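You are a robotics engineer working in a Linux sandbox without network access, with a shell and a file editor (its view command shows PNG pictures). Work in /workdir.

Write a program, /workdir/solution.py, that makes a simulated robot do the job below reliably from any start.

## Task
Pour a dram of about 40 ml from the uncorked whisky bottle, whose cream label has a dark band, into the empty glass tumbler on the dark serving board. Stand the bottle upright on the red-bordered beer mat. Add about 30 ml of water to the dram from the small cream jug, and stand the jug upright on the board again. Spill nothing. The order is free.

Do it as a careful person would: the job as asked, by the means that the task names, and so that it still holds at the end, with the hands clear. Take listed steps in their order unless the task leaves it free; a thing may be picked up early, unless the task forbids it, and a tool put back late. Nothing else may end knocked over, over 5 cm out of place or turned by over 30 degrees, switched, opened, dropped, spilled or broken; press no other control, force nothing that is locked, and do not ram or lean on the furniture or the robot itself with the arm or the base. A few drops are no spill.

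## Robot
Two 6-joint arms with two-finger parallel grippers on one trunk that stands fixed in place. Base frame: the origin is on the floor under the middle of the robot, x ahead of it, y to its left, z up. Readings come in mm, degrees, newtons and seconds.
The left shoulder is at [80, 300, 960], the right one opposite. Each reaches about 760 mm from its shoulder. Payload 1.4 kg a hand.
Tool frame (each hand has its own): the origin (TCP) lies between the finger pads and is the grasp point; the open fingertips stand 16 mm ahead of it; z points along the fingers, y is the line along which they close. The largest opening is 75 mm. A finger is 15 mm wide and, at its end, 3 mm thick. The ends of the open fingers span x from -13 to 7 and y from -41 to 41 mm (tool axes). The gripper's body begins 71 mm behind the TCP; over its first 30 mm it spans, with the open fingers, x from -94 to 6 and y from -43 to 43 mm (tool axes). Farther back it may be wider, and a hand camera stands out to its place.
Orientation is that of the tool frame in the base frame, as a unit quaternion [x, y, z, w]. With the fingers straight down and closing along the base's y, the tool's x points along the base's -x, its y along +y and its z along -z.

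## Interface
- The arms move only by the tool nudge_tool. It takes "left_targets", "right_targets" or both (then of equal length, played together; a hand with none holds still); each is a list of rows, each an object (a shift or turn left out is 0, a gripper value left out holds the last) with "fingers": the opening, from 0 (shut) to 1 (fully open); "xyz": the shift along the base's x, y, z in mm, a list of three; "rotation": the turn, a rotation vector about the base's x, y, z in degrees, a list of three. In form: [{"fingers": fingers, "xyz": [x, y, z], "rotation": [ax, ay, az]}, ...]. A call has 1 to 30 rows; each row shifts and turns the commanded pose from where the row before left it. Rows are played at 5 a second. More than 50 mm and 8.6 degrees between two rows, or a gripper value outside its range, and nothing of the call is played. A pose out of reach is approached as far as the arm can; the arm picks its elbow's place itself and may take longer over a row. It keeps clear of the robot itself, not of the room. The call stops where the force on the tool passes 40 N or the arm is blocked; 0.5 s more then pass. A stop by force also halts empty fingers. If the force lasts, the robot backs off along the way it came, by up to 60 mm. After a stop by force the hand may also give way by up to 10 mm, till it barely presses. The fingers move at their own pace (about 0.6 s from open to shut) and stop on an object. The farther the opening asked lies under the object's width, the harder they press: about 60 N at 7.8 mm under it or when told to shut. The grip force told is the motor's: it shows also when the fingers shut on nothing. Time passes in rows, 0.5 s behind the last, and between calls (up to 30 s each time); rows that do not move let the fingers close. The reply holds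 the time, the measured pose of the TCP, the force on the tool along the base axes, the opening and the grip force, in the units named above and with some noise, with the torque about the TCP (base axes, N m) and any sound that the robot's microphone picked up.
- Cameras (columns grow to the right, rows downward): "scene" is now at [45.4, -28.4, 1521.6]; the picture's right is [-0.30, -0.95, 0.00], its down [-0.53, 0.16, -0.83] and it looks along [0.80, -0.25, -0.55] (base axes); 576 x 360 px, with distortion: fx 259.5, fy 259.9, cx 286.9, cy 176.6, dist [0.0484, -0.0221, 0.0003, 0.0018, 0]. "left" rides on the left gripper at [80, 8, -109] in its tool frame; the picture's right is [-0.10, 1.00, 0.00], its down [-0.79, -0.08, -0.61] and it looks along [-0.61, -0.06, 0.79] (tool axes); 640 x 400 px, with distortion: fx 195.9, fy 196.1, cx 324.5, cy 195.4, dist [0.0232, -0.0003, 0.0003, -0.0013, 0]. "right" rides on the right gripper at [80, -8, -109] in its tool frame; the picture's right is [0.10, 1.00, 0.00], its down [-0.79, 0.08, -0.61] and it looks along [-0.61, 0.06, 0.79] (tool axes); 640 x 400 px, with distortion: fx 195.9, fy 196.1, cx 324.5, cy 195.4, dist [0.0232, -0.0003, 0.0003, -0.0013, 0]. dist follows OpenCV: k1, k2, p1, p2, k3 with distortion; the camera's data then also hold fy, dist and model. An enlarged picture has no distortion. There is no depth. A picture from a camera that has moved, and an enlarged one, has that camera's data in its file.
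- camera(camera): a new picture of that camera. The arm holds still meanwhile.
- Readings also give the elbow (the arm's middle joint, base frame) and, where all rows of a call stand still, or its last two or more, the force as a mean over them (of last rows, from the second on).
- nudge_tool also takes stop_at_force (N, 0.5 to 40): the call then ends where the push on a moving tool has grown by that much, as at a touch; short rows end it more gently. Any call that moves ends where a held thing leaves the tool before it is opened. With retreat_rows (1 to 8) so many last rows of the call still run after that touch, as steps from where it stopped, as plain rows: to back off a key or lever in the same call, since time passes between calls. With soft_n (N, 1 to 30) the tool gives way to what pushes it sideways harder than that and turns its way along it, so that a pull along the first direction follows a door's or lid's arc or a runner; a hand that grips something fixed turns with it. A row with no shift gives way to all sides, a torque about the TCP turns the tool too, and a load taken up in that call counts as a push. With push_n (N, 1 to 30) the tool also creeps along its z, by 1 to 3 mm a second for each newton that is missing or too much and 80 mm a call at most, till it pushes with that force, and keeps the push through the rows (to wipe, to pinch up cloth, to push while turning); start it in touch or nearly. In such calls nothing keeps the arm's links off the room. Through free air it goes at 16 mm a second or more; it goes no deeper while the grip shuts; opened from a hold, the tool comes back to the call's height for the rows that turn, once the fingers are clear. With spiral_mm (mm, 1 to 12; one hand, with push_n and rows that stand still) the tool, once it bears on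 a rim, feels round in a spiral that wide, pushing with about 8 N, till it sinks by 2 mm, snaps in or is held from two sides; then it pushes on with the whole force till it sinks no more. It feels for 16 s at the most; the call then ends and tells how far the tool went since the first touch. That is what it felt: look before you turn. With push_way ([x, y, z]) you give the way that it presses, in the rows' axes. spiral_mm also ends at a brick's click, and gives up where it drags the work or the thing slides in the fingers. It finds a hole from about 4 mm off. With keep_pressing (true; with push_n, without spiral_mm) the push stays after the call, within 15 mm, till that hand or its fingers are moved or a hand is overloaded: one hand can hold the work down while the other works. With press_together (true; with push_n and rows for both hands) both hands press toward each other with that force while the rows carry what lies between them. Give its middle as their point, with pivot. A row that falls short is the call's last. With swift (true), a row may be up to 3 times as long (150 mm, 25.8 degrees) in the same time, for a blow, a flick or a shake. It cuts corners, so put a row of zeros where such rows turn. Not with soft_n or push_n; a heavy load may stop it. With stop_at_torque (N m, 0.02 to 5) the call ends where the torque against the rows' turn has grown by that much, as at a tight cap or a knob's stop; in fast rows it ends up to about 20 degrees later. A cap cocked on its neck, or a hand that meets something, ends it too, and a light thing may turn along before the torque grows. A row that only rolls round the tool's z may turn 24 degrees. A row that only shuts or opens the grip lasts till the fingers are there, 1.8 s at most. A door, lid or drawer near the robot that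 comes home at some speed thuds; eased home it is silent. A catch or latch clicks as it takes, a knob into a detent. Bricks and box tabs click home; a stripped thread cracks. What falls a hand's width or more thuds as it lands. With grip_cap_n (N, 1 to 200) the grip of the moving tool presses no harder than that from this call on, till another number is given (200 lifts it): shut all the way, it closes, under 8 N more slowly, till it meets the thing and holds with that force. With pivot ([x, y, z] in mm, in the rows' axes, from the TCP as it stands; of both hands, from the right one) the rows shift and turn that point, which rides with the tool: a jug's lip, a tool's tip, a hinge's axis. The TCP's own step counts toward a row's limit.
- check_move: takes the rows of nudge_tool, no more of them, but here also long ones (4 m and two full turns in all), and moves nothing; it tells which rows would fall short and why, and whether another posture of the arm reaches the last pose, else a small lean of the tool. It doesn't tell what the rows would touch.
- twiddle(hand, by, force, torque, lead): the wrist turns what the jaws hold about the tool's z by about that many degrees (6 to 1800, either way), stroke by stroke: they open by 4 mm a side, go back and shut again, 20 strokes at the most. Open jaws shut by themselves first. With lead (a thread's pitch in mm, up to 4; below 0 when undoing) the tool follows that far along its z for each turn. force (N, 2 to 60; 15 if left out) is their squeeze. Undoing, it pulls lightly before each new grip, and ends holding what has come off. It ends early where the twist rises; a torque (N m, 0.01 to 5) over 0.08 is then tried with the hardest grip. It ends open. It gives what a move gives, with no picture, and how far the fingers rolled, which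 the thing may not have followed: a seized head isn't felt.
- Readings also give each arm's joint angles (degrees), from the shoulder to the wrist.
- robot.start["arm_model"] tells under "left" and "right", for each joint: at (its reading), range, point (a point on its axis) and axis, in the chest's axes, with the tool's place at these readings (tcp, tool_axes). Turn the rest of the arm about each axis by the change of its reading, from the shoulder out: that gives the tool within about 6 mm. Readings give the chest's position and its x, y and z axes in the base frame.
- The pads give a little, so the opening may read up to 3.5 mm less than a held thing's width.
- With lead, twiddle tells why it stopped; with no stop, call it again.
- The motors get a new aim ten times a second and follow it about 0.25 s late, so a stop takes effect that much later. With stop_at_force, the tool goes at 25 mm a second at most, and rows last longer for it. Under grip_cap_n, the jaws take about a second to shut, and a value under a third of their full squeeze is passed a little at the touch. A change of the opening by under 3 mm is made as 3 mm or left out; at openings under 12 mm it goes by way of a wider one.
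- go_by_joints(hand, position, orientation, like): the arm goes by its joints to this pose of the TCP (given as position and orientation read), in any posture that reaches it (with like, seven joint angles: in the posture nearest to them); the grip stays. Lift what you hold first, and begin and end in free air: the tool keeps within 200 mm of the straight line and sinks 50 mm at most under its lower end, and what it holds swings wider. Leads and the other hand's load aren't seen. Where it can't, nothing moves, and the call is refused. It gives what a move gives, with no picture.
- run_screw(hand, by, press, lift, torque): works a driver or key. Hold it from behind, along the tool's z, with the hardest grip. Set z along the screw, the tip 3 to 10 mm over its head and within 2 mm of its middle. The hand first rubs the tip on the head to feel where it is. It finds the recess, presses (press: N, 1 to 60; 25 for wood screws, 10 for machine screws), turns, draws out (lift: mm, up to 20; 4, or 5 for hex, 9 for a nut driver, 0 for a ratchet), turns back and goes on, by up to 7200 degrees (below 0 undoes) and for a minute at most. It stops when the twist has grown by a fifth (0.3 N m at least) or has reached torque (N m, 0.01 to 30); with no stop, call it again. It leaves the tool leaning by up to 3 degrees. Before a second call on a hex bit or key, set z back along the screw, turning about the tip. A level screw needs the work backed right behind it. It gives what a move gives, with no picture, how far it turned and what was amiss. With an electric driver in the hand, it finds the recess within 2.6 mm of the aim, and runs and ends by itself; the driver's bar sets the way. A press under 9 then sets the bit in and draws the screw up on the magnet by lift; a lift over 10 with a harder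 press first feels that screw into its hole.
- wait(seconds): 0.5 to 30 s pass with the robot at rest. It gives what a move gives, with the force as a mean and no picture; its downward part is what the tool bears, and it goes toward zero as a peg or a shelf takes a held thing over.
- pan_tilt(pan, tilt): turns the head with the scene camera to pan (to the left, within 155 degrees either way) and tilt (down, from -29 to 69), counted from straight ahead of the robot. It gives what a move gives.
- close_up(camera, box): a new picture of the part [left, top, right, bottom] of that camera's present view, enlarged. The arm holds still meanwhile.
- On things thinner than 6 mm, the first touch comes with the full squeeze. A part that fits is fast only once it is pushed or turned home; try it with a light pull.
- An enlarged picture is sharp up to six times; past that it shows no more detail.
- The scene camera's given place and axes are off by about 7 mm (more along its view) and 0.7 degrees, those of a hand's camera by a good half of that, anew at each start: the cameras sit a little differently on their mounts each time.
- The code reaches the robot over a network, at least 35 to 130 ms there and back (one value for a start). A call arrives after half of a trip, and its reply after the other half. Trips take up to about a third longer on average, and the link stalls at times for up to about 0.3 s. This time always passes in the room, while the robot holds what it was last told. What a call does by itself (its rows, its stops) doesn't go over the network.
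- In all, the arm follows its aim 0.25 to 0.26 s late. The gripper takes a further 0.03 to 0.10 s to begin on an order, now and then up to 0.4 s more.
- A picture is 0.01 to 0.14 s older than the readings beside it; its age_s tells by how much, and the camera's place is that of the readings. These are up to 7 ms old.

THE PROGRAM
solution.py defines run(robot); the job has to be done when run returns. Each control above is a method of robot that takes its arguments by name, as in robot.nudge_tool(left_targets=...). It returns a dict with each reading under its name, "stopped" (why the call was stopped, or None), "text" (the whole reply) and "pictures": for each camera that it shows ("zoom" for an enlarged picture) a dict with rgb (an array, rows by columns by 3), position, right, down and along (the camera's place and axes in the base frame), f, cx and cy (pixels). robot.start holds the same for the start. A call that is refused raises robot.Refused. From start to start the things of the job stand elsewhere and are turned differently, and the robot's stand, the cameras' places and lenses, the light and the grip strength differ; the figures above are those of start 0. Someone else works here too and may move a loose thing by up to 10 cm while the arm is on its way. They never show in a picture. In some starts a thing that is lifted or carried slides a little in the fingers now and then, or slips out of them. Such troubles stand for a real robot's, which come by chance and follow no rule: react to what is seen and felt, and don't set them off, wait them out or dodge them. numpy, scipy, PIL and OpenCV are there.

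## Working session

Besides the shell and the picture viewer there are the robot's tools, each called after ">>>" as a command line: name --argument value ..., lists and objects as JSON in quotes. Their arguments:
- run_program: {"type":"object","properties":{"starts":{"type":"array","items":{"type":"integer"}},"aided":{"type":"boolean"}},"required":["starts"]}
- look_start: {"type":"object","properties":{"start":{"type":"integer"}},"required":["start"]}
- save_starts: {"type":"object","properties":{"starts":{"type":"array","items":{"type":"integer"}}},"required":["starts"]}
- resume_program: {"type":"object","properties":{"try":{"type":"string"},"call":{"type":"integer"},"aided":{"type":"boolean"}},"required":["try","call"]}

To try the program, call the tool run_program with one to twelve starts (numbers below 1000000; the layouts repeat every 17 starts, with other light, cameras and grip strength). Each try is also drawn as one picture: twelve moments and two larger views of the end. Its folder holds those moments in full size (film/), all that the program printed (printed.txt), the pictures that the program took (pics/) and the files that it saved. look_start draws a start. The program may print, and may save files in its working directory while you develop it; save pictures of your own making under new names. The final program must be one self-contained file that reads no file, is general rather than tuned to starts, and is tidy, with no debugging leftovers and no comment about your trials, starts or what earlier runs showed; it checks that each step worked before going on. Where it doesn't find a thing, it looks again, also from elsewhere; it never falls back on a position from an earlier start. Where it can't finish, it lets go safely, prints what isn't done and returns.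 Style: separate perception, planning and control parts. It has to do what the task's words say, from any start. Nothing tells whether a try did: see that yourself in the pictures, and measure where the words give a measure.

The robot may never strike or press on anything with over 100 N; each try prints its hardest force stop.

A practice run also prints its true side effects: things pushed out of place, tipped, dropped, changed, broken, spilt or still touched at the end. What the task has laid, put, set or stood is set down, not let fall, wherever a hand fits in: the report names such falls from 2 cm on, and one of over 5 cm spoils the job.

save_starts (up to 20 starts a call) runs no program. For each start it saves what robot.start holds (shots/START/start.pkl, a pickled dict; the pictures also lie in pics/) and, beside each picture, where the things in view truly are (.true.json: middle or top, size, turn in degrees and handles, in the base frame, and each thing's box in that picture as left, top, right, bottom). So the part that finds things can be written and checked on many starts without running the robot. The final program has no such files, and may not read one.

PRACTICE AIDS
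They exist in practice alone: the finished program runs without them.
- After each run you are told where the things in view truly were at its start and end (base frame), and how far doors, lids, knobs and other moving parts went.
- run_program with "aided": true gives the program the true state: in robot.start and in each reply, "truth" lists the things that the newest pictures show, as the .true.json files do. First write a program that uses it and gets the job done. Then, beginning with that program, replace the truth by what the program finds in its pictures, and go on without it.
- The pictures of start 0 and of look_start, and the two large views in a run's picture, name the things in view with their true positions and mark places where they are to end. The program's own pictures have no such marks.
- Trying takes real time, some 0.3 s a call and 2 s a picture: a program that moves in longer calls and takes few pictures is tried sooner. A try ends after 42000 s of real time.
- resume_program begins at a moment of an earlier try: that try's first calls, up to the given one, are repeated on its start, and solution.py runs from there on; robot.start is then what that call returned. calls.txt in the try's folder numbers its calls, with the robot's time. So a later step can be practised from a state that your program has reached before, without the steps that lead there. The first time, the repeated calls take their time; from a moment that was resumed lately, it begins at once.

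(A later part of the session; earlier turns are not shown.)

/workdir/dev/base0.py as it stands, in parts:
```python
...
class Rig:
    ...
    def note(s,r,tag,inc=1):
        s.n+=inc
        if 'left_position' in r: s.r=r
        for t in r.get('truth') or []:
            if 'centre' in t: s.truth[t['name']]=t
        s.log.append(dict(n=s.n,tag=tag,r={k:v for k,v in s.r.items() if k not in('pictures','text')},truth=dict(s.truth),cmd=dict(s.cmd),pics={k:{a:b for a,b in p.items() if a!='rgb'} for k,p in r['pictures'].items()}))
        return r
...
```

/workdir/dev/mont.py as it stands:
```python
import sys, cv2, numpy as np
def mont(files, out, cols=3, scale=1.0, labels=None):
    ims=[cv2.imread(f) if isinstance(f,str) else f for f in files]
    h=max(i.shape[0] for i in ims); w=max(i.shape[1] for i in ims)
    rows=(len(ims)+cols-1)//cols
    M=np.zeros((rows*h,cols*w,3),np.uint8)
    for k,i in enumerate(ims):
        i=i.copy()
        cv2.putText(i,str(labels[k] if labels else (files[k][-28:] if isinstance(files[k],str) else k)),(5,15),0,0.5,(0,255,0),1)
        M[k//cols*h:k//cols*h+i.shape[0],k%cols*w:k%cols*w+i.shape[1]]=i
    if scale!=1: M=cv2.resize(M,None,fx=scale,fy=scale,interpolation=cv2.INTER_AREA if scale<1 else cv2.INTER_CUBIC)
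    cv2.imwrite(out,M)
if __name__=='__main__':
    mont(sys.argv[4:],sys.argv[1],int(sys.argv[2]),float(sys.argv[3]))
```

```bash
cd /workdir; ls runs runs/*start0; cat runs/004*/printed.txt
```

```text
runs:
002_start0
003_start2
004_start0
004_start1
004_start2

runs/002_start0:
pics

runs/004_start0:
calls.txt
film
film.png
log.pkl
pics
printed.txt
solution.py
1 1.6 left [291.6 338.  958.9] err [ 1.6 -2.  -1.1] [ 0.2  0.  -0.2] F [3.1, -0.3, 0.1] q [-7.7, 1.5, 0.0, 107.9, 70.5, 90.2, -7.8] open 75.1 0.0
1 1.6 right [ 277.9 -339.4  955.9] err [-2.1  0.6 -4.1] [-0.3  0.9  0.3] F [-2.3, 1.4, -3.8] q [-8.3, -0.4, 0.0, 110.7, 70.6, 90.4, -8.6] open 75.1 0.1
2 3.9 left [ 299.1  420.3 1078.7] err [-0.9  0.3 -1.3] [0.3 0.4 0.3] F [0.7, -1.6, -1.2] q [-37.2, -10.9, 0.0, 93.6, 76.6, 61.6, -51.6] open 75.1 0.1
2 3.9 right [ 298.7 -420.5 1078.2] err [-1.3 -0.5 -1.8] [-0.5  0.2 -0.2] F [-1.4, 4.5, -5.5] q [-37.8, -9.6, 0.0, 92.4, 79.2, 59.9, -57.8] open 75.1 0.1
whisky bottle {'name': 'whisky bottle', 'centre': [675.0, 17.0, 1040.0], 'size': [65.0, 65.0, 274.0], 'yaw': -34.0, 'tilt': 0, 'foot_top_z': [903.0, 1177.0]}
medium tumbler {'name': 'medium tumbler', 'centre': [563.0, -149.0, 975.0], 'size': [68.0, 68.0, 88.0], 'yaw': -11.0, 'tilt': 0, 'foot_top_z': [931.0, 1019.0]}
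beer mat {'name': 'beer mat', 'centre': [685.0, 162.0, 904.0], 'size': [94.0, 94.0, 2.0], 'yaw': -155.0, 'tilt': 0, 'foot_top_z': [903.0, 905.0]}
water jug {'name': 'water jug', 'centre': [562.0, -262.0, 974.0], 'size': [105.0, 73.0, 86.0], 'yaw': 68.0, 'tilt': 0, 'foot_top_z': [931.0, 1017.0], 'handles': [[579.0, -220.0, 986.0]]}
glass jar {'name': 'glass jar', 'centre': [536.0, -387.0, 1006.0], 'size': [78.0, 78.0, 150.0], 'yaw': -95.0, 'tilt': 0, 'foot_top_z': [931.0, 1081.0]}
cork stopper {'name': 'cork stopper', 'centre': [589.0, 253.0, 919.0], 'size': [32.0, 32.0, 32.0], 'yaw': -95.0, 'tilt': 0, 'foot_top_z': [903.0, 935.0]}
serving board {'name': 'serving board', 'centre': [596.0, -264.0, 917.0], 'size': [365.0, 220.0, 28.0], 'yaw': -95.0, 'tilt': 0, 'foot_top_z': [903.0, 931.0]}
dasher bottle {'name': 'dasher bottle', 'centre': [652.0, -205.0, 978.0], 'size': [42.0, 42.0, 94.0], 'yaw': -95.0, 'tilt': 0, 'foot_top_z': [931.0, 1025.0]}
dasher top {'name': 'dasher top', 'centre': [652.0, -205.0, 1034.0], 'size': [30.0, 30.0, 42.0], 'yaw': -95.0, 'tilt': 0, 'foot_top_z': [1013.0, 1055.0]}
13 9.5 left [ 552.3   74.5 1036.8] err [-4.6  3.2 -3.2] [ 0.2  0.4 -0.2] F [-5.0, 3.4, -1.4] q [24.5, 14.3, 0.0, 101.8, -5.7, 89.7, -0.2] open 75.1 0.0
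13 9.5 right [ 400.1 -239.  1033. ] err [0.1 0.  3. ] [-0.2 -0.4  0.1] F [2.1, -1.1, 2.7] q [5.2, -8.6, 0.0, 106.4, 44.5, 74.5, -19.7] open 75.1 0.0
1 1.6 left [292.9 340.8 959.9] err [ 2.9  0.8 -0.1] [ 0.3 -0.1 -0.1] F [1.8, -0.1, -0.4] q [-8.2, 1.8, 0.0, 107.4, 70.7, 90.3, -8.2] open 75.1 0.0
1 1.6 right [ 283.3 -339.8  959.4] err [ 3.3  0.2 -0.6] [ 0.1 -0.5 -0.2] F [4.7, 1.0, 1.7] q [-8.6, -0.5, 0.0, 109.7, 70.4, 89.8, -8.4] open 75.1 0.2
2 3.9 left [ 300.1  420.6 1078.7] err [ 0.1  0.6 -1.3] [0.4 0.1 0.2] F [0.6, -0.5, -0.4] q [-37.1, -11.1, 0.0, 93.8, 76.2, 61.6, -51.7] open 75.1 0.0
2 3.9 right [ 299.2 -420.3 1078.6] err [-0.8 -0.3 -1.4] [-0.3  0.  -0.4] F [-2.0, 5.4, -5.5] q [-37.9, -9.5, 0.0, 92.3, 79.2, 59.7, -57.7] open 75.1 0.1
whisky bottle {'name': 'whisky bottle', 'centre': [584.0, 121.0, 1040.0], 'size': [65.0, 65.0, 274.0], 'yaw': 122.0, 'tilt': 0, 'foot_top_z': [903.0, 1177.0]}
medium tumbler {'name': 'medium tumbler', 'centre': [596.0, -145.0, 975.0], 'size': [68.0, 68.0, 88.0], 'yaw': -126.0, 'tilt': 0, 'foot_top_z': [931.0, 1019.0]}
beer mat {'name': 'beer mat', 'centre': [709.0, 111.0, 904.0], 'size': [94.0, 94.0, 2.0], 'yaw': 144.0, 'tilt': 0, 'foot_top_z': [903.0, 905.0]}
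water jug {'name': 'water jug', 'centre': [553.0, -254.0, 974.0], 'size': [105.0, 73.0, 86.0], 'yaw': -97.0, 'tilt': 0, 'foot_top_z': [931.0, 1017.0], 'handles': [[547.0, -299.0, 986.0]]}
glass jar {'name': 'glass jar', 'centre': [550.0, -398.0, 1006.0], 'size': [78.0, 78.0, 150.0], 'yaw': -97.0, 'tilt': 0, 'foot_top_z': [931.0, 1081.0]}
serving board {'name': 'serving board', 'centre': [615.0, -278.0, 917.0], 'size': [365.0, 220.0, 28.0], 'yaw': -97.0, 'tilt': 0, 'foot_top_z': [903.0, 931.0]}
cork stopper {'name': 'cork stopper', 'centre': [627.0, 239.0, 919.0], 'size': [32.0, 32.0, 32.0], 'yaw': -97.0, 'tilt': 0, 'foot_top_z': [903.0, 935.0]}
dasher bottle {'name': 'dasher bottle', 'centre': [672.0, -221.0, 978.0], 'size': [42.0, 42.0, 94.0], 'yaw': -97.0, 'tilt': 0, 'foot_top_z': [931.0, 1025.0]}
dasher top {'name': 'dasher top', 'centre': [672.0, -221.0, 1034.0], 'size': [30.0, 30.0, 42.0], 'yaw': -97.0, 'tilt': 0, 'foot_top_z': [1013.0, 1055.0]}
13 9.0 left [ 459.7  163.2 1045.2] err [-1.3  0.2  5.2] [-0.  -0.3 -0.1] F [-3.6, 1.5, 1.0] q [18.9, -12.3, 0.0, 127.5, -5.5, 90.1, -0.2] open 75.1 0.1
13 9.0 right [ 399.2 -235.8 1034.5] err [-0.8 -0.8  4.5] [ 0.  -0.4  0.1] F [-1.0, -0.5, -0.5] q [5.7, -8.6, 0.0, 106.2, 44.7, 74.7, -19.2] open 75.1 0.1
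1 1.2 left [287.9 337.9 955.8] err [-2.1 -2.1 -4.2] [0.2 0.6 0.2] F [0.2, -0.1, -3.6] q [-7.8, 1.4, 0.0, 108.8, 70.4, 90.3, -7.6] open 75.0 0.0
1 1.2 right [ 279.5 -337.4  956.8] err [-0.5  2.6 -3.2] [ 0.1  0.5 -0.3] F [-0.1, 0.2, -2.3] q [-8.2, -0.6, 0.0, 110.5, 70.5, 90.0, -7.9] open 75.0 0.1
2 3.3 left [ 299.2  419.1 1077.7] err [-0.8 -0.9 -2.3] [0.1 0.4 0.3] F [0.7, -2.0, -3.8] q [-37.0, -11.0, 0.0, 93.9, 76.5, 61.6, -51.5] open 75.0 0.1
2 3.3 right [ 299.  -418.7 1079.2] err [-1.   1.3 -0.8] [-0.3  0.  -0. ] F [0.3, 2.1, -2.1] q [-37.6, -9.6, 0.0, 92.2, 79.4, 59.6, -57.8] open 75.0 0.1
whisky bottle {'name': 'whisky bottle', 'centre': [628.0, 171.0, 1040.0], 'size': [65.0, 65.0, 274.0], 'yaw': 38.0, 'tilt': 0, 'foot_top_z': [903.0, 1177.0]}
medium tumbler {'name': 'medium tumbler', 'centre': [543.0, -18.0, 975.0], 'size': [68.0, 68.0, 88.0], 'yaw': -69.0, 'tilt': 0, 'foot_top_z': [931.0, 1019.0]}
beer mat {'name': 'beer mat', 'centre': [505.0, 265.0, 904.0], 'size': [94.0, 94.0, 2.0], 'yaw': -165.0, 'tilt': 0, 'foot_top_z': [903.0, 905.0]}
water jug {'name': 'water jug', 'centre': [567.0, -167.0, 974.0], 'size': [105.0, 73.0, 86.0], 'yaw': -97.0, 'tilt': 0, 'foot_top_z': [931.0, 1017.0], 'handles': [[561.0, -212.0, 986.0]]}
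cork stopper {'name': 'cork stopper', 'centre': [513.0, 357.0, 919.0], 'size': [32.0, 32.0, 32.0], 'yaw': -84.0, 'tilt': 0, 'foot_top_z': [903.0, 935.0]}
glass jar {'name': 'glass jar', 'centre': [579.0, -282.0, 1006.0], 'size': [78.0, 78.0, 150.0], 'yaw': -84.0, 'tilt': 0, 'foot_top_z': [931.0, 1081.0]}
serving board {'name': 'serving board', 'centre': [616.0, -151.0, 917.0], 'size': [365.0, 220.0, 28.0], 'yaw': -84.0, 'tilt': 0, 'foot_top_z': [903.0, 931.0]}
top bar drawer {'name': 'top bar drawer', 'centre': [646.0, 516.0, 752.0], 'handles': [[428.0, 494.0, 768.0]], 'moves': 'slides', 'axis': [-0.99, -0.1, 0.0], 'now': 0.0, 'shut_open': [0.0, 415.0]}
dasher bottle {'name': 'dasher bottle', 'centre': [659.0, -83.0, 978.0], 'size': [42.0, 42.0, 94.0], 'yaw': -84.0, 'tilt': 0, 'foot_top_z': [931.0, 1025.0]}
dasher top {'name': 'dasher top', 'centre': [659.0, -83.0, 1034.0], 'size': [30.0, 30.0, 42.0], 'yaw': -84.0, 'tilt': 0, 'foot_top_z': [1013.0, 1055.0]}
13 7.9 left [ 500.2  200.8 1042.4] err [-1.   1.   2.4] [ 0.5  0.2 -0.2] F [-2.7, 1.8, 0.6] q [12.7, -5.4, 0.0, 122.0, -6.3, 89.9, -0.5] open 75.0 0.0
13 7.9 right [ 396.9 -108.7 1028.4] err [-3.1 -0.7 -1.6] [-0.2  0.7  0.2] F [-3.0, -3.0, -2.6] q [29.4, -0.4, 0.0, 99.9, 41.3, 89.4, -0.5] open 75.0 0.1
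```

```bash
cd /workdir; python3 dev/mont.py dev/m1.png 3 1 runs/004_start0/pics/0{05,06,09,11,14,15,16,17,19}*.png
```

```text
[ WARN:0@0.028] global loadsave.cpp:275 findDecoder imread_('runs/004_start0/pics/014*.png'): can't open/read file: check file path/integrity
Traceback (most recent call last):
  File "/workdir/dev/mont.py", line 14, in <module>
    mont(sys.argv[4:],sys.argv[1],int(sys.argv[2]),float(sys.argv[3]))
    ~~~~^^^^^^^^^^^^^^^^^^^^^^^^^^^^^^^^^^^^^^^^^^^^^^^^^^^^^^^^^^^^^^
  File "/workdir/dev/mont.py", line 4, in mont
    h=max(i.shape[0] for i in ims); w=max(i.shape[1] for i in ims)
  File "/workdir/dev/mont.py", line 4, in <genexpr>
    h=max(i.shape[0] for i in ims); w=max(i.shape[1] for i in ims)
          ^^^^^^^
AttributeError: 'NoneType' object has no attribute 'shape'
```

View /workdir/dev/m1.png

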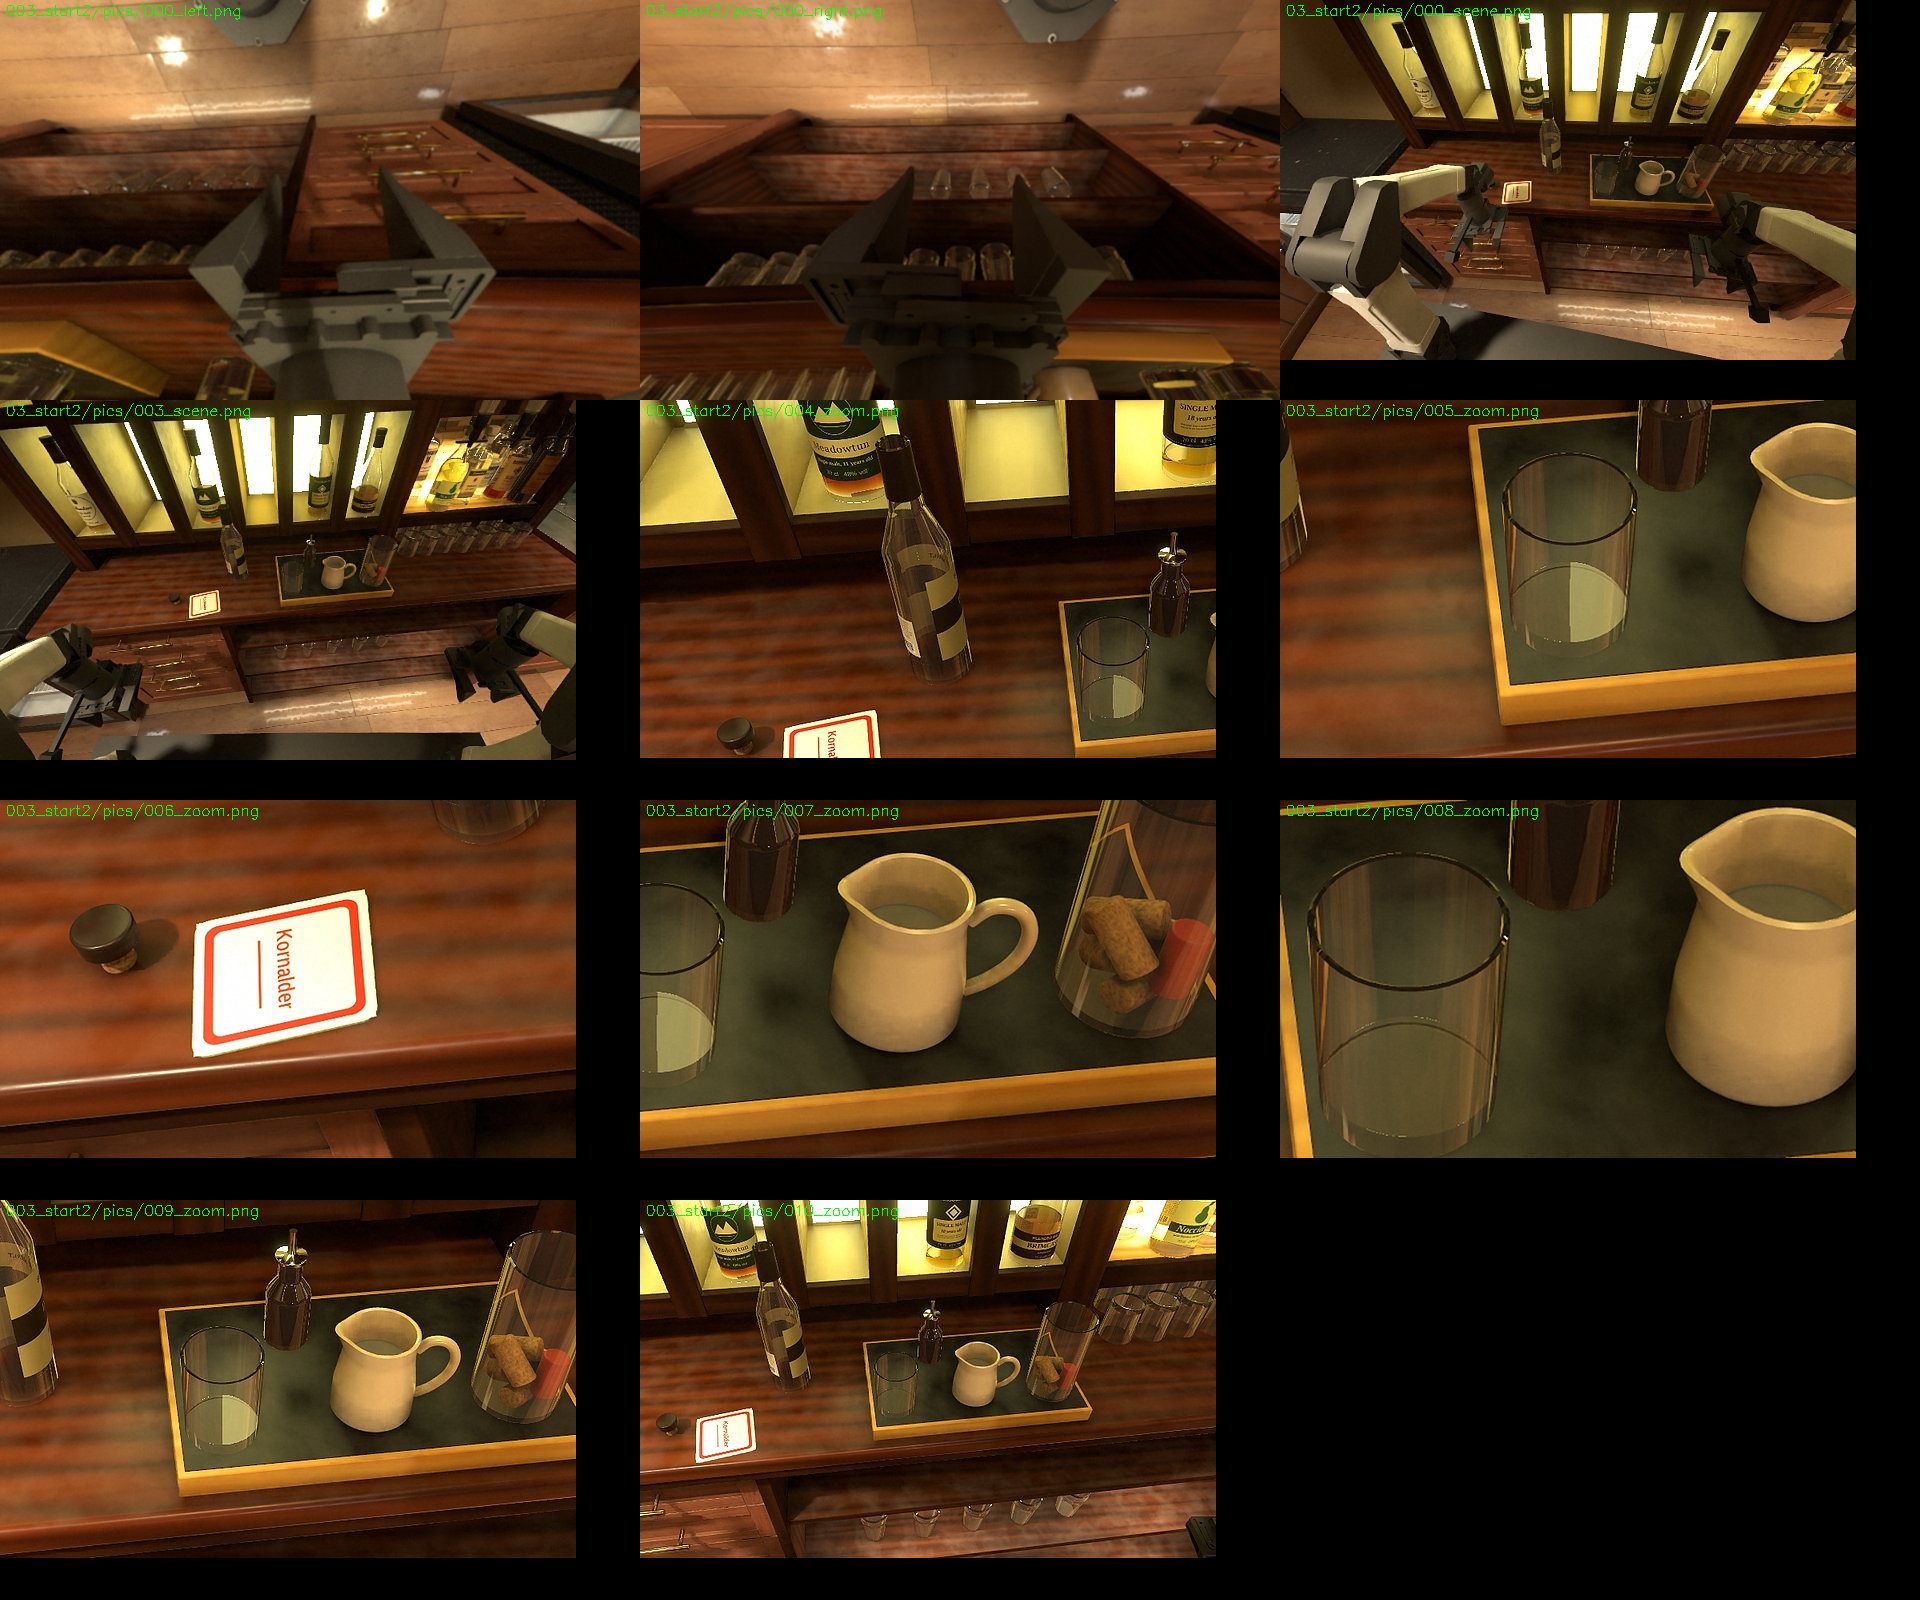

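```bash
cd /workdir; rm dev/m1.png; ls runs/004_start0/pics/*.png | xargs -n1 basename | tr '\n' ' '; cat runs/004_start0/calls.txt | tr '\n' ';'; F=(runs/004_start0/pics/*.png); python3 dev/mont.py dev/m1.png 3 1 ${F[5]} ${F[8]} ${F[10]} ${F[@]:12}
```

```text
000_left.png 000_right.png 000_scene.png 005_scene.png 006_zoom.png 007_zoom.png 008_zoom.png 009_zoom.png 010_zoom.png 011_zoom.png 012_left.png 013_right.png 015_left.png 016_zoom.png 017_right.png 018_zoom.png 019_zoom.png 020_scene.png 1 1.6 s nudge_tool;2 3.9 s nudge_tool;3 5.2 s pan_tilt;4 5.2 s camera;5 5.3 s close_up;6 5.4 s close_up;7 5.6 s close_up;8 5.7 s close_up;9 5.8 s close_up;10 5.8 s close_up;11 5.9 s camera;12 5.9 s camera;13 9.5 s nudge_tool;14 9.6 s camera;15 9.7 s close_up;16 9.7 s camera;17 9.8 s close_up;18 9.9 s close_up;19 9.9 s camera;
```

View /workdir/dev/m1.png

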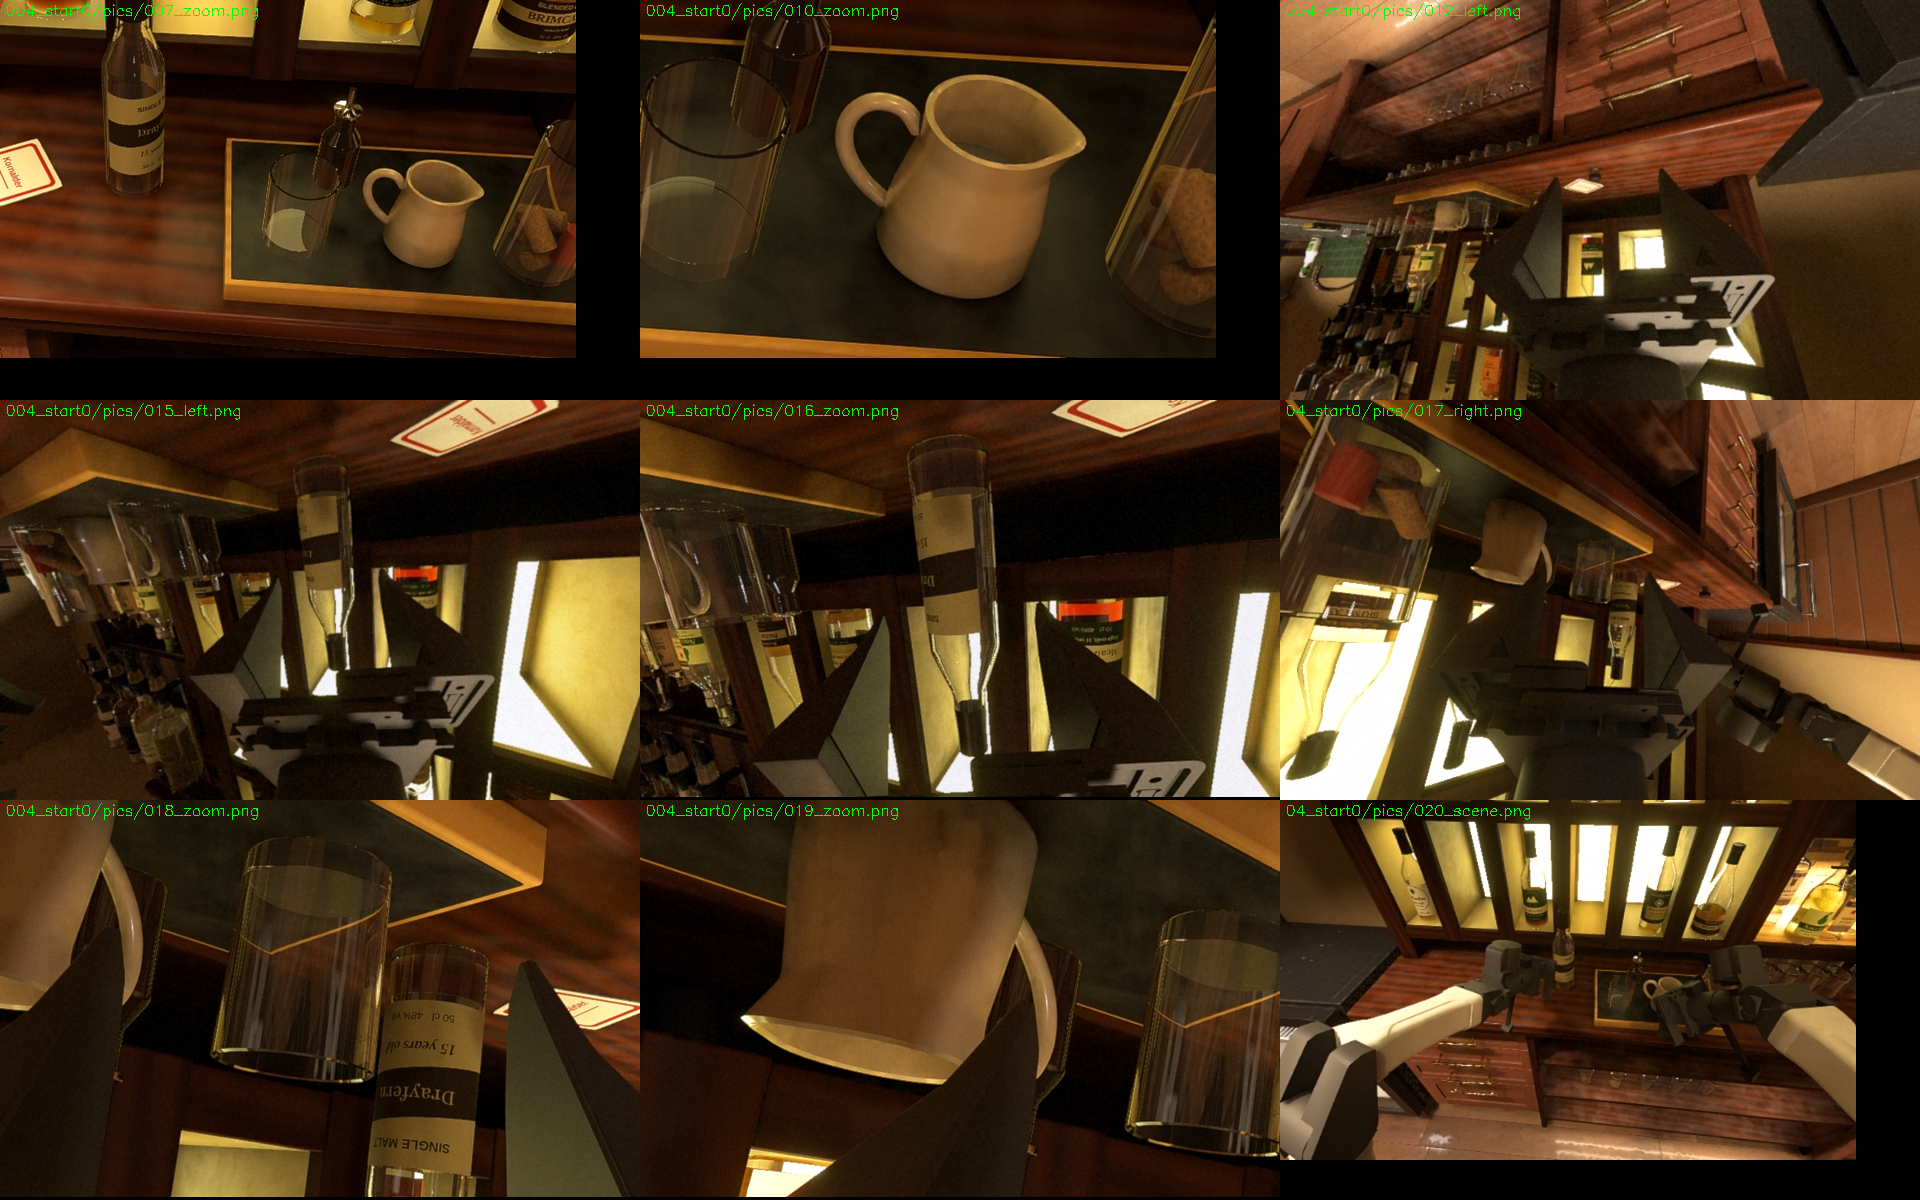

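```bash
cd /workdir; python3 - <<'E'
import sys,glob,cv2; sys.path.insert(0,'dev')
from mont import mont
fs=['runs/004_start0/pics/000_scene.png']+sorted(glob.glob('runs/004_start0/film/*.png'))[:7]
ims=[cv2.resize(cv2.imread(f),(576,360))[130:290,180:440] for f in fs]
print(cv2.imread(fs[1]).shape)
mont(ims,'dev/m1.png',4,1.5,[f[-12:] for f in fs])
import pickle
for s in (0,1):
  L=pickle.load(open(f'runs/004_start{s}/log.pkl','rb'))
  for l in L[:8]: print(l['n'],l['tag'],l['truth'].get('water jug',{}).get('yaw'),len(l['r'].get('truth',[])))
E
```

```text
(400, 640, 3)
0 start None 0
1 move 68.0 9
2 move 68.0 0
3 pt 68.0 0
4 scene 68.0 0
5 tileL 68.0 0
6 tileR 68.0 0
7 whisky bottle 68.0 0
0 start None 0
1 move -97.0 9
2 move -97.0 0
3 pt -97.0 0
4 scene -97.0 0
5 tileL -97.0 0
6 tileR -97.0 0
7 whisky bottle -97.0 0
```

View /workdir/dev/m1.png

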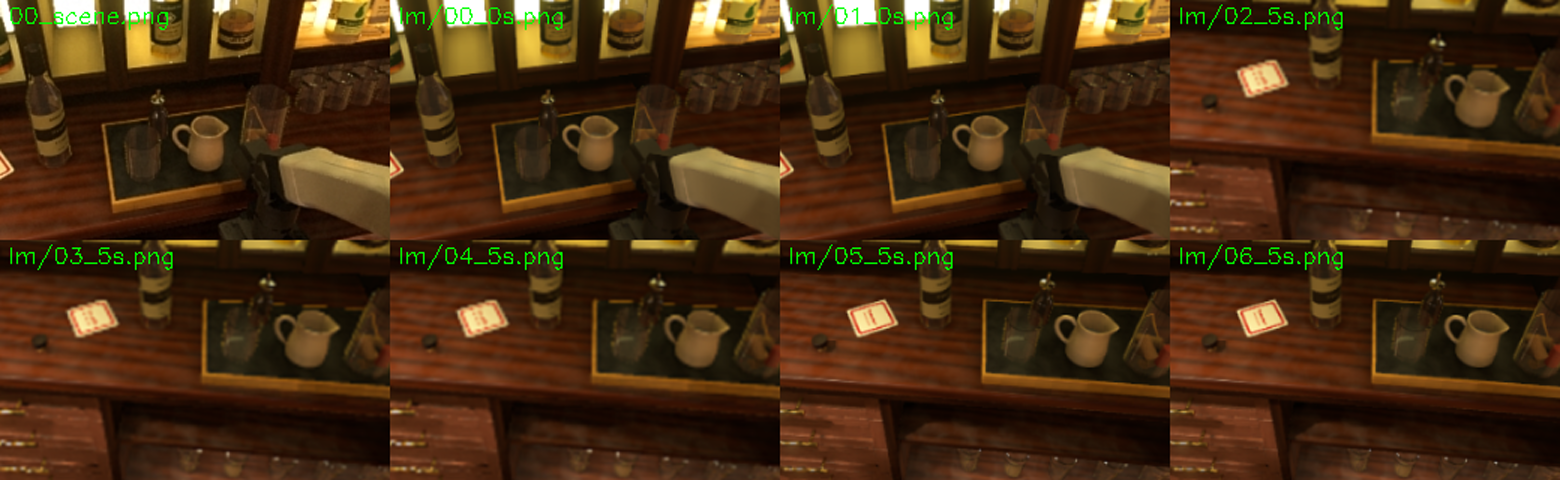

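```bash
cd /workdir; sed -i 's/^        print(s.n,s.r\[.time_s.\]/        if VERB: print(s.n,s.r["time_s"]/; s/^UP=/VERB=False\nUP=/' dev/base0.py; sed -i '/for n,t in T.items(): print/d' dev/e1.py
sed -i "s/if 'centre' in t: s.truth/if 'centre' in t and (t['name']!='whisky bottle' or t['size'][2]==274) and not (t['name']=='cork stopper' and t['centre'][2]>1200): s.truth/" dev/base0.py
cat dev/base0.py dev/e1.py > solution.py
```

```text
(no output)
```

>>> run_program --starts '[3,4,5,6,7,8,9,10,11,12,13,14]' --aided true

```text
start 3: the program ran to its end; ended at 11 s after 19 calls; force stops 0; side effects: none; picture: runs/005_start3/film.png
truly, at the start (base frame, mm): 
truly, at the end (base frame, mm): whisky bottle middle [652.0, -26.0, 1040.0], turned 141.0 degrees; medium tumbler middle [646.0, -162.0, 975.0], turned -172.0 degrees; beer mat middle [703.0, 138.0, 904.0], turned -177.0 degrees; water jug middle [532.0, -298.0, 974.0], turned -136.0 degrees; serving board top [588.0, -301.0, 931.0], turned -97.0 degrees; cork stopper middle [600.0, 217.0, 919.0], turned -97.0 degrees; glass jar middle [523.0, -421.0, 1006.0], turned -97.0 degrees; serving board middle [588.0, -301.0, 917.0], turned -97.0 degrees; dasher top middle [645.0, -244.0, 1034.0], turned -97.0 degrees; dasher bottle middle [645.0, -244.0, 978.0], turned -97.0 degrees; whisky bottle middle [843.0, 65.0, 1175.0], turned -102.0 degrees; whisky bottle middle [783.0, -310.0, 1188.0], turned -97.0 degrees; cork stopper middle [843.0, 65.0, 1308.0], turned -102.0 degrees; whisky bottle middle [763.0, -479.0, 1166.0], turned -87.0 degrees

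start 4: the program ran to its end; ended at 9 s after 19 calls; force stops 0; side effects: none; picture: runs/005_start4/film.png
truly, at the start (base frame, mm): 
truly, at the end (base frame, mm): whisky bottle middle [569.0, 83.0, 1040.0], turned 125.0 degrees; medium tumbler middle [555.0, -79.0, 975.0], turned -103.0 degrees; beer mat middle [539.0, 203.0, 904.0], turned 28.0 degrees; water jug middle [543.0, -207.0, 974.0], turned -129.0 degrees; serving board top [592.0, -200.0, 931.0], turned -89.0 degrees; glass jar middle [545.0, -328.0, 1006.0], turned -89.0 degrees; serving board middle [592.0, -200.0, 917.0], turned -89.0 degrees; cork stopper middle [531.0, 314.0, 919.0], turned -89.0 degrees; dasher top middle [641.0, -136.0, 1034.0], turned -89.0 degrees; dasher bottle middle [641.0, -136.0, 978.0], turned -89.0 degrees; whisky bottle middle [794.0, 199.0, 1175.0], turned -94.0 degrees; whisky bottle middle [787.0, -182.0, 1188.0], turned -89.0 degrees; whisky bottle middle [791.0, -351.0, 1166.0], turned -79.0 degrees; cork stopper middle [794.0, 199.0, 1308.0], turned -94.0 degrees

start 5: the program ran to its end; ended at 9 s after 19 calls; force stops 0; side effects: none; picture: runs/005_start5/film.png
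truly, at the start (base frame, mm): 
truly, at the end (base frame, mm): whisky bottle middle [702.0, 117.0, 1040.0], turned 35.0 degrees; medium tumbler middle [614.0, -23.0, 975.0], turned 160.0 degrees; beer mat middle [563.0, 214.0, 904.0], turned -1.0 degrees; water jug middle [594.0, -151.0, 974.0], turned -90.0 degrees; serving board top [659.0, -167.0, 931.0], turned -90.0 degrees; cork stopper middle [608.0, 348.0, 919.0], turned -90.0 degrees; glass jar middle [609.0, -294.0, 1006.0], turned -90.0 degrees; serving board middle [659.0, -167.0, 917.0], turned -90.0 degrees; dasher top middle [709.0, -104.0, 1034.0], turned -90.0 degrees; dasher bottle middle [709.0, -104.0, 978.0], turned -90.0 degrees; whisky bottle middle [868.0, 227.0, 1175.0], turned -95.0 degrees; pint glass middle [785.0, 119.0, 713.0], turned -90.0 degrees; pint glass middle [784.0, 12.0, 713.0], turned -60.0 degrees; cork stopper middle [868.0, 227.0, 1308.0], turned -95.0 degrees; whisky bottle middle [854.0, -153.0, 1188.0], turned -90.0 degrees

start 6: the program ran to its end; ended at 9 s after 19 calls; force stops 0; side effects: none; picture: runs/005_start6/film.png
truly, at the start (base frame, mm): 
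truly, at the end (base frame, mm): whisky bottle middle [528.0, 196.0, 1040.0], turned -52.0 degrees; medium tumbler middle [692.0, 26.0, 975.0], turned -152.0 degrees; beer mat middle [707.0, 222.0, 904.0], turned -136.0 degrees; water jug middle [587.0, -137.0, 974.0], turned 44.0 degrees; serving board top [643.0, -122.0, 931.0], turned -86.0 degrees; cork stopper middle [559.0, 389.0, 919.0], turned -86.0 degrees; serving board middle [643.0, -122.0, 917.0], turned -86.0 degrees; glass jar middle [602.0, -252.0, 1006.0], turned -86.0 degrees; dasher top middle [689.0, -56.0, 1034.0], turned -86.0 degrees; dasher bottle middle [689.0, -56.0, 978.0], turned -86.0 degrees; whisky bottle middle [826.0, 285.0, 1175.0], turned -91.0 degrees

start 7: the program ran to its end; ended at 6 s after 8 calls; force stops 0; side effects: none; picture: runs/005_start7/film.png
truly, at the start (base frame, mm): 
truly, at the end (base frame, mm):

start 8: the program ran to its end; ended at 9 s after 19 calls; force stops 0; side effects: none; picture: runs/005_start8/film.png
truly, at the start (base frame, mm): 
truly, at the end (base frame, mm): 
truly, parts that move: top bar drawer slides from 0 (shut) to 415 (open) mm: 0 at the start, 0 to 0 on the way, 0 at the end

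start 9: the program ran to its end; ended at 9 s after 19 calls; force stops 0; side effects: none; picture: runs/005_start9/film.png
truly, at the start (base frame, mm): whisky bottle middle [505.0, 135.0, 1040.0], turned 164.0 degrees; medium tumbler middle [572.0, 8.0, 975.0], turned 166.0 degrees; beer mat middle [645.0, 279.0, 904.0], turned -36.0 degrees; water jug middle [538.0, -122.0, 974.0], turned -86.0 degrees; serving board top [604.0, -134.0, 931.0], turned -86.0 degrees; cork stopper middle [520.0, 377.0, 919.0], turned -86.0 degrees; glass jar middle [563.0, -264.0, 1006.0], turned -86.0 degrees; serving board middle [604.0, -134.0, 917.0], turned -86.0 degrees; top bar drawer middle [658.0, 531.0, 752.0], slid to 0.0 (shut 0.0, open 415.0); pint glass middle [711.0, 160.0, 713.0], turned -86.0 degrees; dasher bottle middle [650.0, -68.0, 978.0], turned -86.0 degrees; second bar drawer middle [658.0, 531.0, 615.0], slid to 0.0 (shut 0.0, open 415.0); dasher top middle [650.0, -68.0, 1034.0], turned -86.0 degrees
truly, at the end (base frame, mm): whisky bottle middle [505.0, 135.0, 1040.0], turned 164.0 degrees; medium tumbler middle [572.0, 8.0, 975.0], turned 166.0 degrees; beer mat middle [645.0, 279.0, 904.0], turned -36.0 degrees; water jug middle [538.0, -122.0, 974.0], turned -86.0 degrees; serving board middle [604.0, -134.0, 917.0], turned -86.0 degrees; glass jar middle [563.0, -264.0, 1006.0], turned -86.0 degrees; dasher top middle [650.0, -68.0, 1034.0], turned -86.0 degrees; dasher bottle middle [650.0, -68.0, 978.0], turned -86.0 degrees; cork stopper middle [520.0, 377.0, 919.0], turned -86.0 degrees; whisky bottle middle [798.0, -107.0, 1188.0], turned -86.0 degrees; whisky bottle middle [787.0, 273.0, 1175.0], turned -91.0 degrees
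truly, parts that move: top bar drawer slides from 0 (shut) to 415 (open) mm: 0 at the start, 0 to 0 on the way, 0 at the end; second bar drawer slides from 0 (shut) to 415 (open) mm: 0 at the start, 0 to 0 on the way, 0 at the end

start 10: the program ran to its end; ended at 9 s after 19 calls; force stops 0; side effects: none; picture: runs/005_start10/film.png
truly, at the start (base frame, mm): 
truly, at the end (base frame, mm): whisky bottle middle [578.0, 39.0, 1040.0], turned 105.0 degrees; medium tumbler middle [615.0, -113.0, 975.0], turned -30.0 degrees; beer mat middle [761.0, 103.0, 904.0], turned 14.0 degrees; water jug middle [573.0, -269.0, 974.0], turned -140.0 degrees; serving board top [627.0, -266.0, 931.0], turned -96.0 degrees; cork stopper middle [635.0, 252.0, 919.0], turned -96.0 degrees; glass jar middle [563.0, -386.0, 1006.0], turned -96.0 degrees; serving board middle [627.0, -266.0, 917.0], turned -96.0 degrees; dasher top middle [684.0, -209.0, 1034.0], turned -96.0 degrees; dasher bottle middle [684.0, -209.0, 978.0], turned -96.0 degrees; whisky bottle middle [880.0, 102.0, 1175.0], turned -101.0 degrees

start 11: the program ran to its end; ended at 10 s after 19 calls; force stops 0; side effects: none; picture: runs/005_start11/film.png
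truly, at the start (base frame, mm): 
truly, at the end (base frame, mm): whisky bottle middle [690.0, 216.0, 1040.0], turned -102.0 degrees; medium tumbler middle [595.0, 20.0, 975.0], turned -166.0 degrees; beer mat middle [554.0, 282.0, 904.0], turned -26.0 degrees; water jug middle [607.0, -116.0, 974.0], turned -83.0 degrees; cork stopper middle [565.0, 381.0, 919.0], turned -83.0 degrees; whisky bottle middle [837.0, 291.0, 1175.0], turned -88.0 degrees; serving board middle [673.0, -125.0, 917.0], turned -83.0 degrees; glass jar middle [638.0, -256.0, 1006.0], turned -83.0 degrees; dasher top middle [716.0, -56.0, 1034.0], turned -83.0 degrees; dasher bottle middle [716.0, -56.0, 978.0], turned -83.0 degrees; pint glass middle [766.0, 174.0, 713.0], turned -83.0 degrees; cork stopper middle [837.0, 291.0, 1308.0], turned -88.0 degrees; pint glass middle [777.0, 67.0, 713.0], turned -53.0 degrees; top bar drawer middle [696.0, 542.0, 752.0], slid to 0.0 (shut 0.0, open 415.0)
truly, parts that move: top bar drawer slides from 0 (shut) to 415 (open) mm: 0 at the start, 0 to 0 on the way, 0 at the end

start 12: the program ran to its end; ended at 10 s after 19 calls; force stops 0; side effects: none; picture: runs/005_start12/film.png
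truly, at the start (base frame, mm): whisky bottle middle [532.0, 109.0, 1040.0], turned -105.0 degrees; medium tumbler middle [679.0, -30.0, 975.0], turned -2.0 degrees; beer mat middle [641.0, 142.0, 904.0], turned 105.0 degrees; water jug middle [563.0, -63.0, 974.0], turned -72.0 degrees; serving board top [610.0, -177.0, 931.0], turned -86.0 degrees; glass jar middle [569.0, -307.0, 1006.0], turned -86.0 degrees; serving board middle [610.0, -177.0, 917.0], turned -86.0 degrees; top bar drawer middle [661.0, 488.0, 752.0], slid to 0.0 (shut 0.0, open 415.0); pint glass middle [716.0, 117.0, 713.0], turned -86.0 degrees; dasher bottle middle [655.0, -111.0, 978.0], turned -86.0 degrees; second bar drawer middle [661.0, 488.0, 615.0], slid to 0.0 (shut 0.0, open 415.0); dasher top middle [655.0, -111.0, 1034.0], turned -86.0 degrees
truly, at the end (base frame, mm): whisky bottle middle [532.0, 109.0, 1040.0], turned -105.0 degrees; medium tumbler middle [679.0, -30.0, 975.0], turned -2.0 degrees; beer mat middle [641.0, 142.0, 904.0], turned 105.0 degrees; water jug middle [563.0, -63.0, 974.0], turned -72.0 degrees; serving board top [610.0, -177.0, 931.0], turned -86.0 degrees; cork stopper middle [523.0, 333.0, 919.0], turned -86.0 degrees; serving board middle [610.0, -177.0, 917.0], turned -86.0 degrees; glass jar middle [569.0, -307.0, 1006.0], turned -86.0 degrees; dasher top middle [655.0, -111.0, 1034.0], turned -86.0 degrees; dasher bottle middle [655.0, -111.0, 978.0], turned -86.0 degrees; whisky bottle middle [791.0, 231.0, 1175.0], turned -91.0 degrees; whisky bottle middle [803.0, -149.0, 1188.0], turned -86.0 degrees
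truly, parts that move: top bar drawer slides from 0 (shut) to 415 (open) mm: 0 at the start, 0 to 0 on the way, 0 at the end; second bar drawer slides from 0 (shut) to 415 (open) mm: 0 at the start, 0 to 0 on the way, 0 at the end

start 13: the program ran to its end; ended at 10 s after 19 calls; force stops 0; side effects: none; picture: runs/005_start13/film.png
truly, at the start (base frame, mm): 
truly, at the end (base frame, mm): whisky bottle middle [526.0, 186.0, 1040.0], turned -79.0 degrees; medium tumbler middle [573.0, 15.0, 975.0], turned 98.0 degrees; beer mat middle [640.0, 211.0, 904.0], turned 156.0 degrees; water jug middle [550.0, -95.0, 974.0], turned -85.0 degrees; glass jar middle [577.0, -236.0, 1006.0], turned -85.0 degrees; serving board middle [616.0, -106.0, 917.0], turned -85.0 degrees; cork stopper middle [522.0, 403.0, 919.0], turned -85.0 degrees; dasher top middle [660.0, -38.0, 1034.0], turned -85.0 degrees; dasher bottle middle [660.0, -38.0, 978.0], turned -85.0 degrees; whisky bottle middle [791.0, 305.0, 1175.0], turned -90.0 degrees; whisky bottle middle [809.0, -75.0, 1188.0], turned -85.0 degrees

start 14: the program ran to its end; ended at 11 s after 19 calls; force stops 0; side effects: none; picture: runs/005_start14/film.png
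truly, at the start (base frame, mm): 
truly, at the end (base frame, mm): whisky bottle middle [648.0, 144.0, 1040.0], turned 62.0 degrees; medium tumbler middle [694.0, -18.0, 975.0], turned 82.0 degrees; beer mat middle [715.0, 293.0, 904.0], turned 49.0 degrees; water jug middle [621.0, -174.0, 974.0], turned -88.0 degrees; serving board top [686.0, -161.0, 931.0], turned -85.0 degrees; cork stopper middle [593.0, 349.0, 919.0], turned -85.0 degrees; glass jar middle [646.0, -291.0, 1006.0], turned -85.0 degrees; serving board middle [686.0, -161.0, 917.0], turned -85.0 degrees; dasher top middle [730.0, -94.0, 1034.0], turned -85.0 degrees; dasher bottle middle [730.0, -94.0, 978.0], turned -85.0 degrees; whisky bottle middle [862.0, 250.0, 1175.0], turned -90.0 degrees; pint glass middle [788.0, 135.0, 713.0], turned -85.0 degrees; cork stopper middle [862.0, 250.0, 1308.0], turned -90.0 degrees
```

>>> run_program --starts '[15,16,17,34]' --aided true

```text
start 15: the program ran to its end; ended at 9 s after 19 calls; force stops 0; side effects: none; picture: runs/006_start15/film.png
truly, at the start (base frame, mm): 
truly, at the end (base frame, mm): whisky bottle middle [616.0, 15.0, 1040.0], turned 53.0 degrees; medium tumbler middle [556.0, -112.0, 975.0], turned 55.0 degrees; beer mat middle [631.0, 142.0, 904.0], turned 135.0 degrees; water jug middle [544.0, -253.0, 974.0], turned -98.0 degrees; glass jar middle [542.0, -387.0, 1006.0], turned -94.0 degrees; cork stopper middle [591.0, 254.0, 919.0], turned -94.0 degrees; serving board middle [601.0, -264.0, 917.0], turned -94.0 degrees; dasher top middle [656.0, -205.0, 1034.0], turned -94.0 degrees; dasher bottle middle [656.0, -205.0, 978.0], turned -94.0 degrees; whisky bottle middle [841.0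, 113.0, 1175.0], turned -99.0 degrees; whisky bottle middle [797.0, -265.0, 1188.0], turned -94.0 degrees; cork stopper middle [841.0, 113.0, 1308.0], turned -99.0 degrees

start 16: the program ran to its end; ended at 9 s after 19 calls; force stops 0; side effects: none; picture: runs/006_start16/film.png
truly, at the start (base frame, mm): 
truly, at the end (base frame, mm): whisky bottle middle [608.0, 134.0, 1040.0], turned 61.0 degrees; medium tumbler middle [570.0, -17.0, 975.0], turned -9.0 degrees; beer mat middle [604.0, 261.0, 904.0], turned -57.0 degrees; water jug middle [653.0, -189.0, 974.0], turned 5.0 degrees; serving board top [629.0, -154.0, 931.0], turned -87.0 degrees; cork stopper middle [554.0, 358.0, 919.0], turned -87.0 degrees; glass jar middle [585.0, -283.0, 1006.0], turned -87.0 degrees; serving board middle [629.0, -154.0, 917.0], turned -87.0 degrees; dasher top middle [676.0, -89.0, 1034.0], turned -87.0 degrees; dasher bottle middle [676.0, -89.0, 978.0], turned -87.0 degrees; whisky bottle middle [819.0, 250.0, 1175.0], turned -92.0 degrees; pint glass middle [742.0, 137.0, 713.0], turned -87.0 degrees; cork stopper middle [819.0, 250.0, 1308.0], turned -92.0 degrees; whisky bottle middle [823.0, -131.0, 1188.0], turned -87.0 degrees

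start 17: the program ran to its end; ended at 11 s after 19 calls; force stops 0; side effects: none; picture: runs/006_start17/film.png
truly, at the start (base frame, mm): 
truly, at the end (base frame, mm): whisky bottle middle [675.0, 17.0, 1040.0], turned -34.0 degrees; medium tumbler middle [563.0, -149.0, 975.0], turned -11.0 degrees; beer mat middle [685.0, 162.0, 904.0], turned -155.0 degrees; water jug middle [562.0, -262.0, 974.0], turned 68.0 degrees; glass jar middle [536.0, -387.0, 1006.0], turned -95.0 degrees; cork stopper middle [589.0, 253.0, 919.0], turned -95.0 degrees; serving board middle [596.0, -264.0, 917.0], turned -95.0 degrees; dasher top middle [652.0, -205.0, 1034.0], turned -95.0 degrees; dasher bottle middle [652.0, -205.0, 978.0], turned -95.0 degrees; whisky bottle middle [838.0, 111.0, 1175.0], turned -100.0 degrees; cork stopper middle [838.0, 111.0, 1308.0], turned -100.0 degrees; whisky bottle middle [792.0, -266.0, 1188.0], turned -95.0 degrees; whisky bottle middle [778.0, -436.0, 1166.0], turned -85.0 degrees

start 34: the program ran to its end; ended at 11 s after 19 calls; force stops 0; side effects: none; picture: runs/006_start34/film.png
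truly, at the start (base frame, mm): 
truly, at the end (base frame, mm): whisky bottle middle [675.0, 17.0, 1040.0], turned -34.0 degrees; medium tumbler middle [563.0, -149.0, 975.0], turned -11.0 degrees; beer mat middle [685.0, 162.0, 904.0], turned -155.0 degrees; water jug middle [562.0, -262.0, 974.0], turned 68.0 degrees; cork stopper middle [589.0, 253.0, 919.0], turned -95.0 degrees; glass jar middle [536.0, -387.0, 1006.0], turned -95.0 degrees; serving board middle [596.0, -264.0, 917.0], turned -95.0 degrees; dasher top middle [652.0, -205.0, 1034.0], turned -95.0 degrees; dasher bottle middle [652.0, -205.0, 978.0], turned -95.0 degrees; whisky bottle middle [838.0, 111.0, 1175.0], turned -100.0 degrees; cork stopper middle [838.0, 111.0, 1308.0], turned -100.0 degrees; whisky bottle middle [792.0, -266.0, 1188.0], turned -95.0 degrees; whisky bottle middle [778.0, -436.0, 1166.0], turned -85.0 degrees
```

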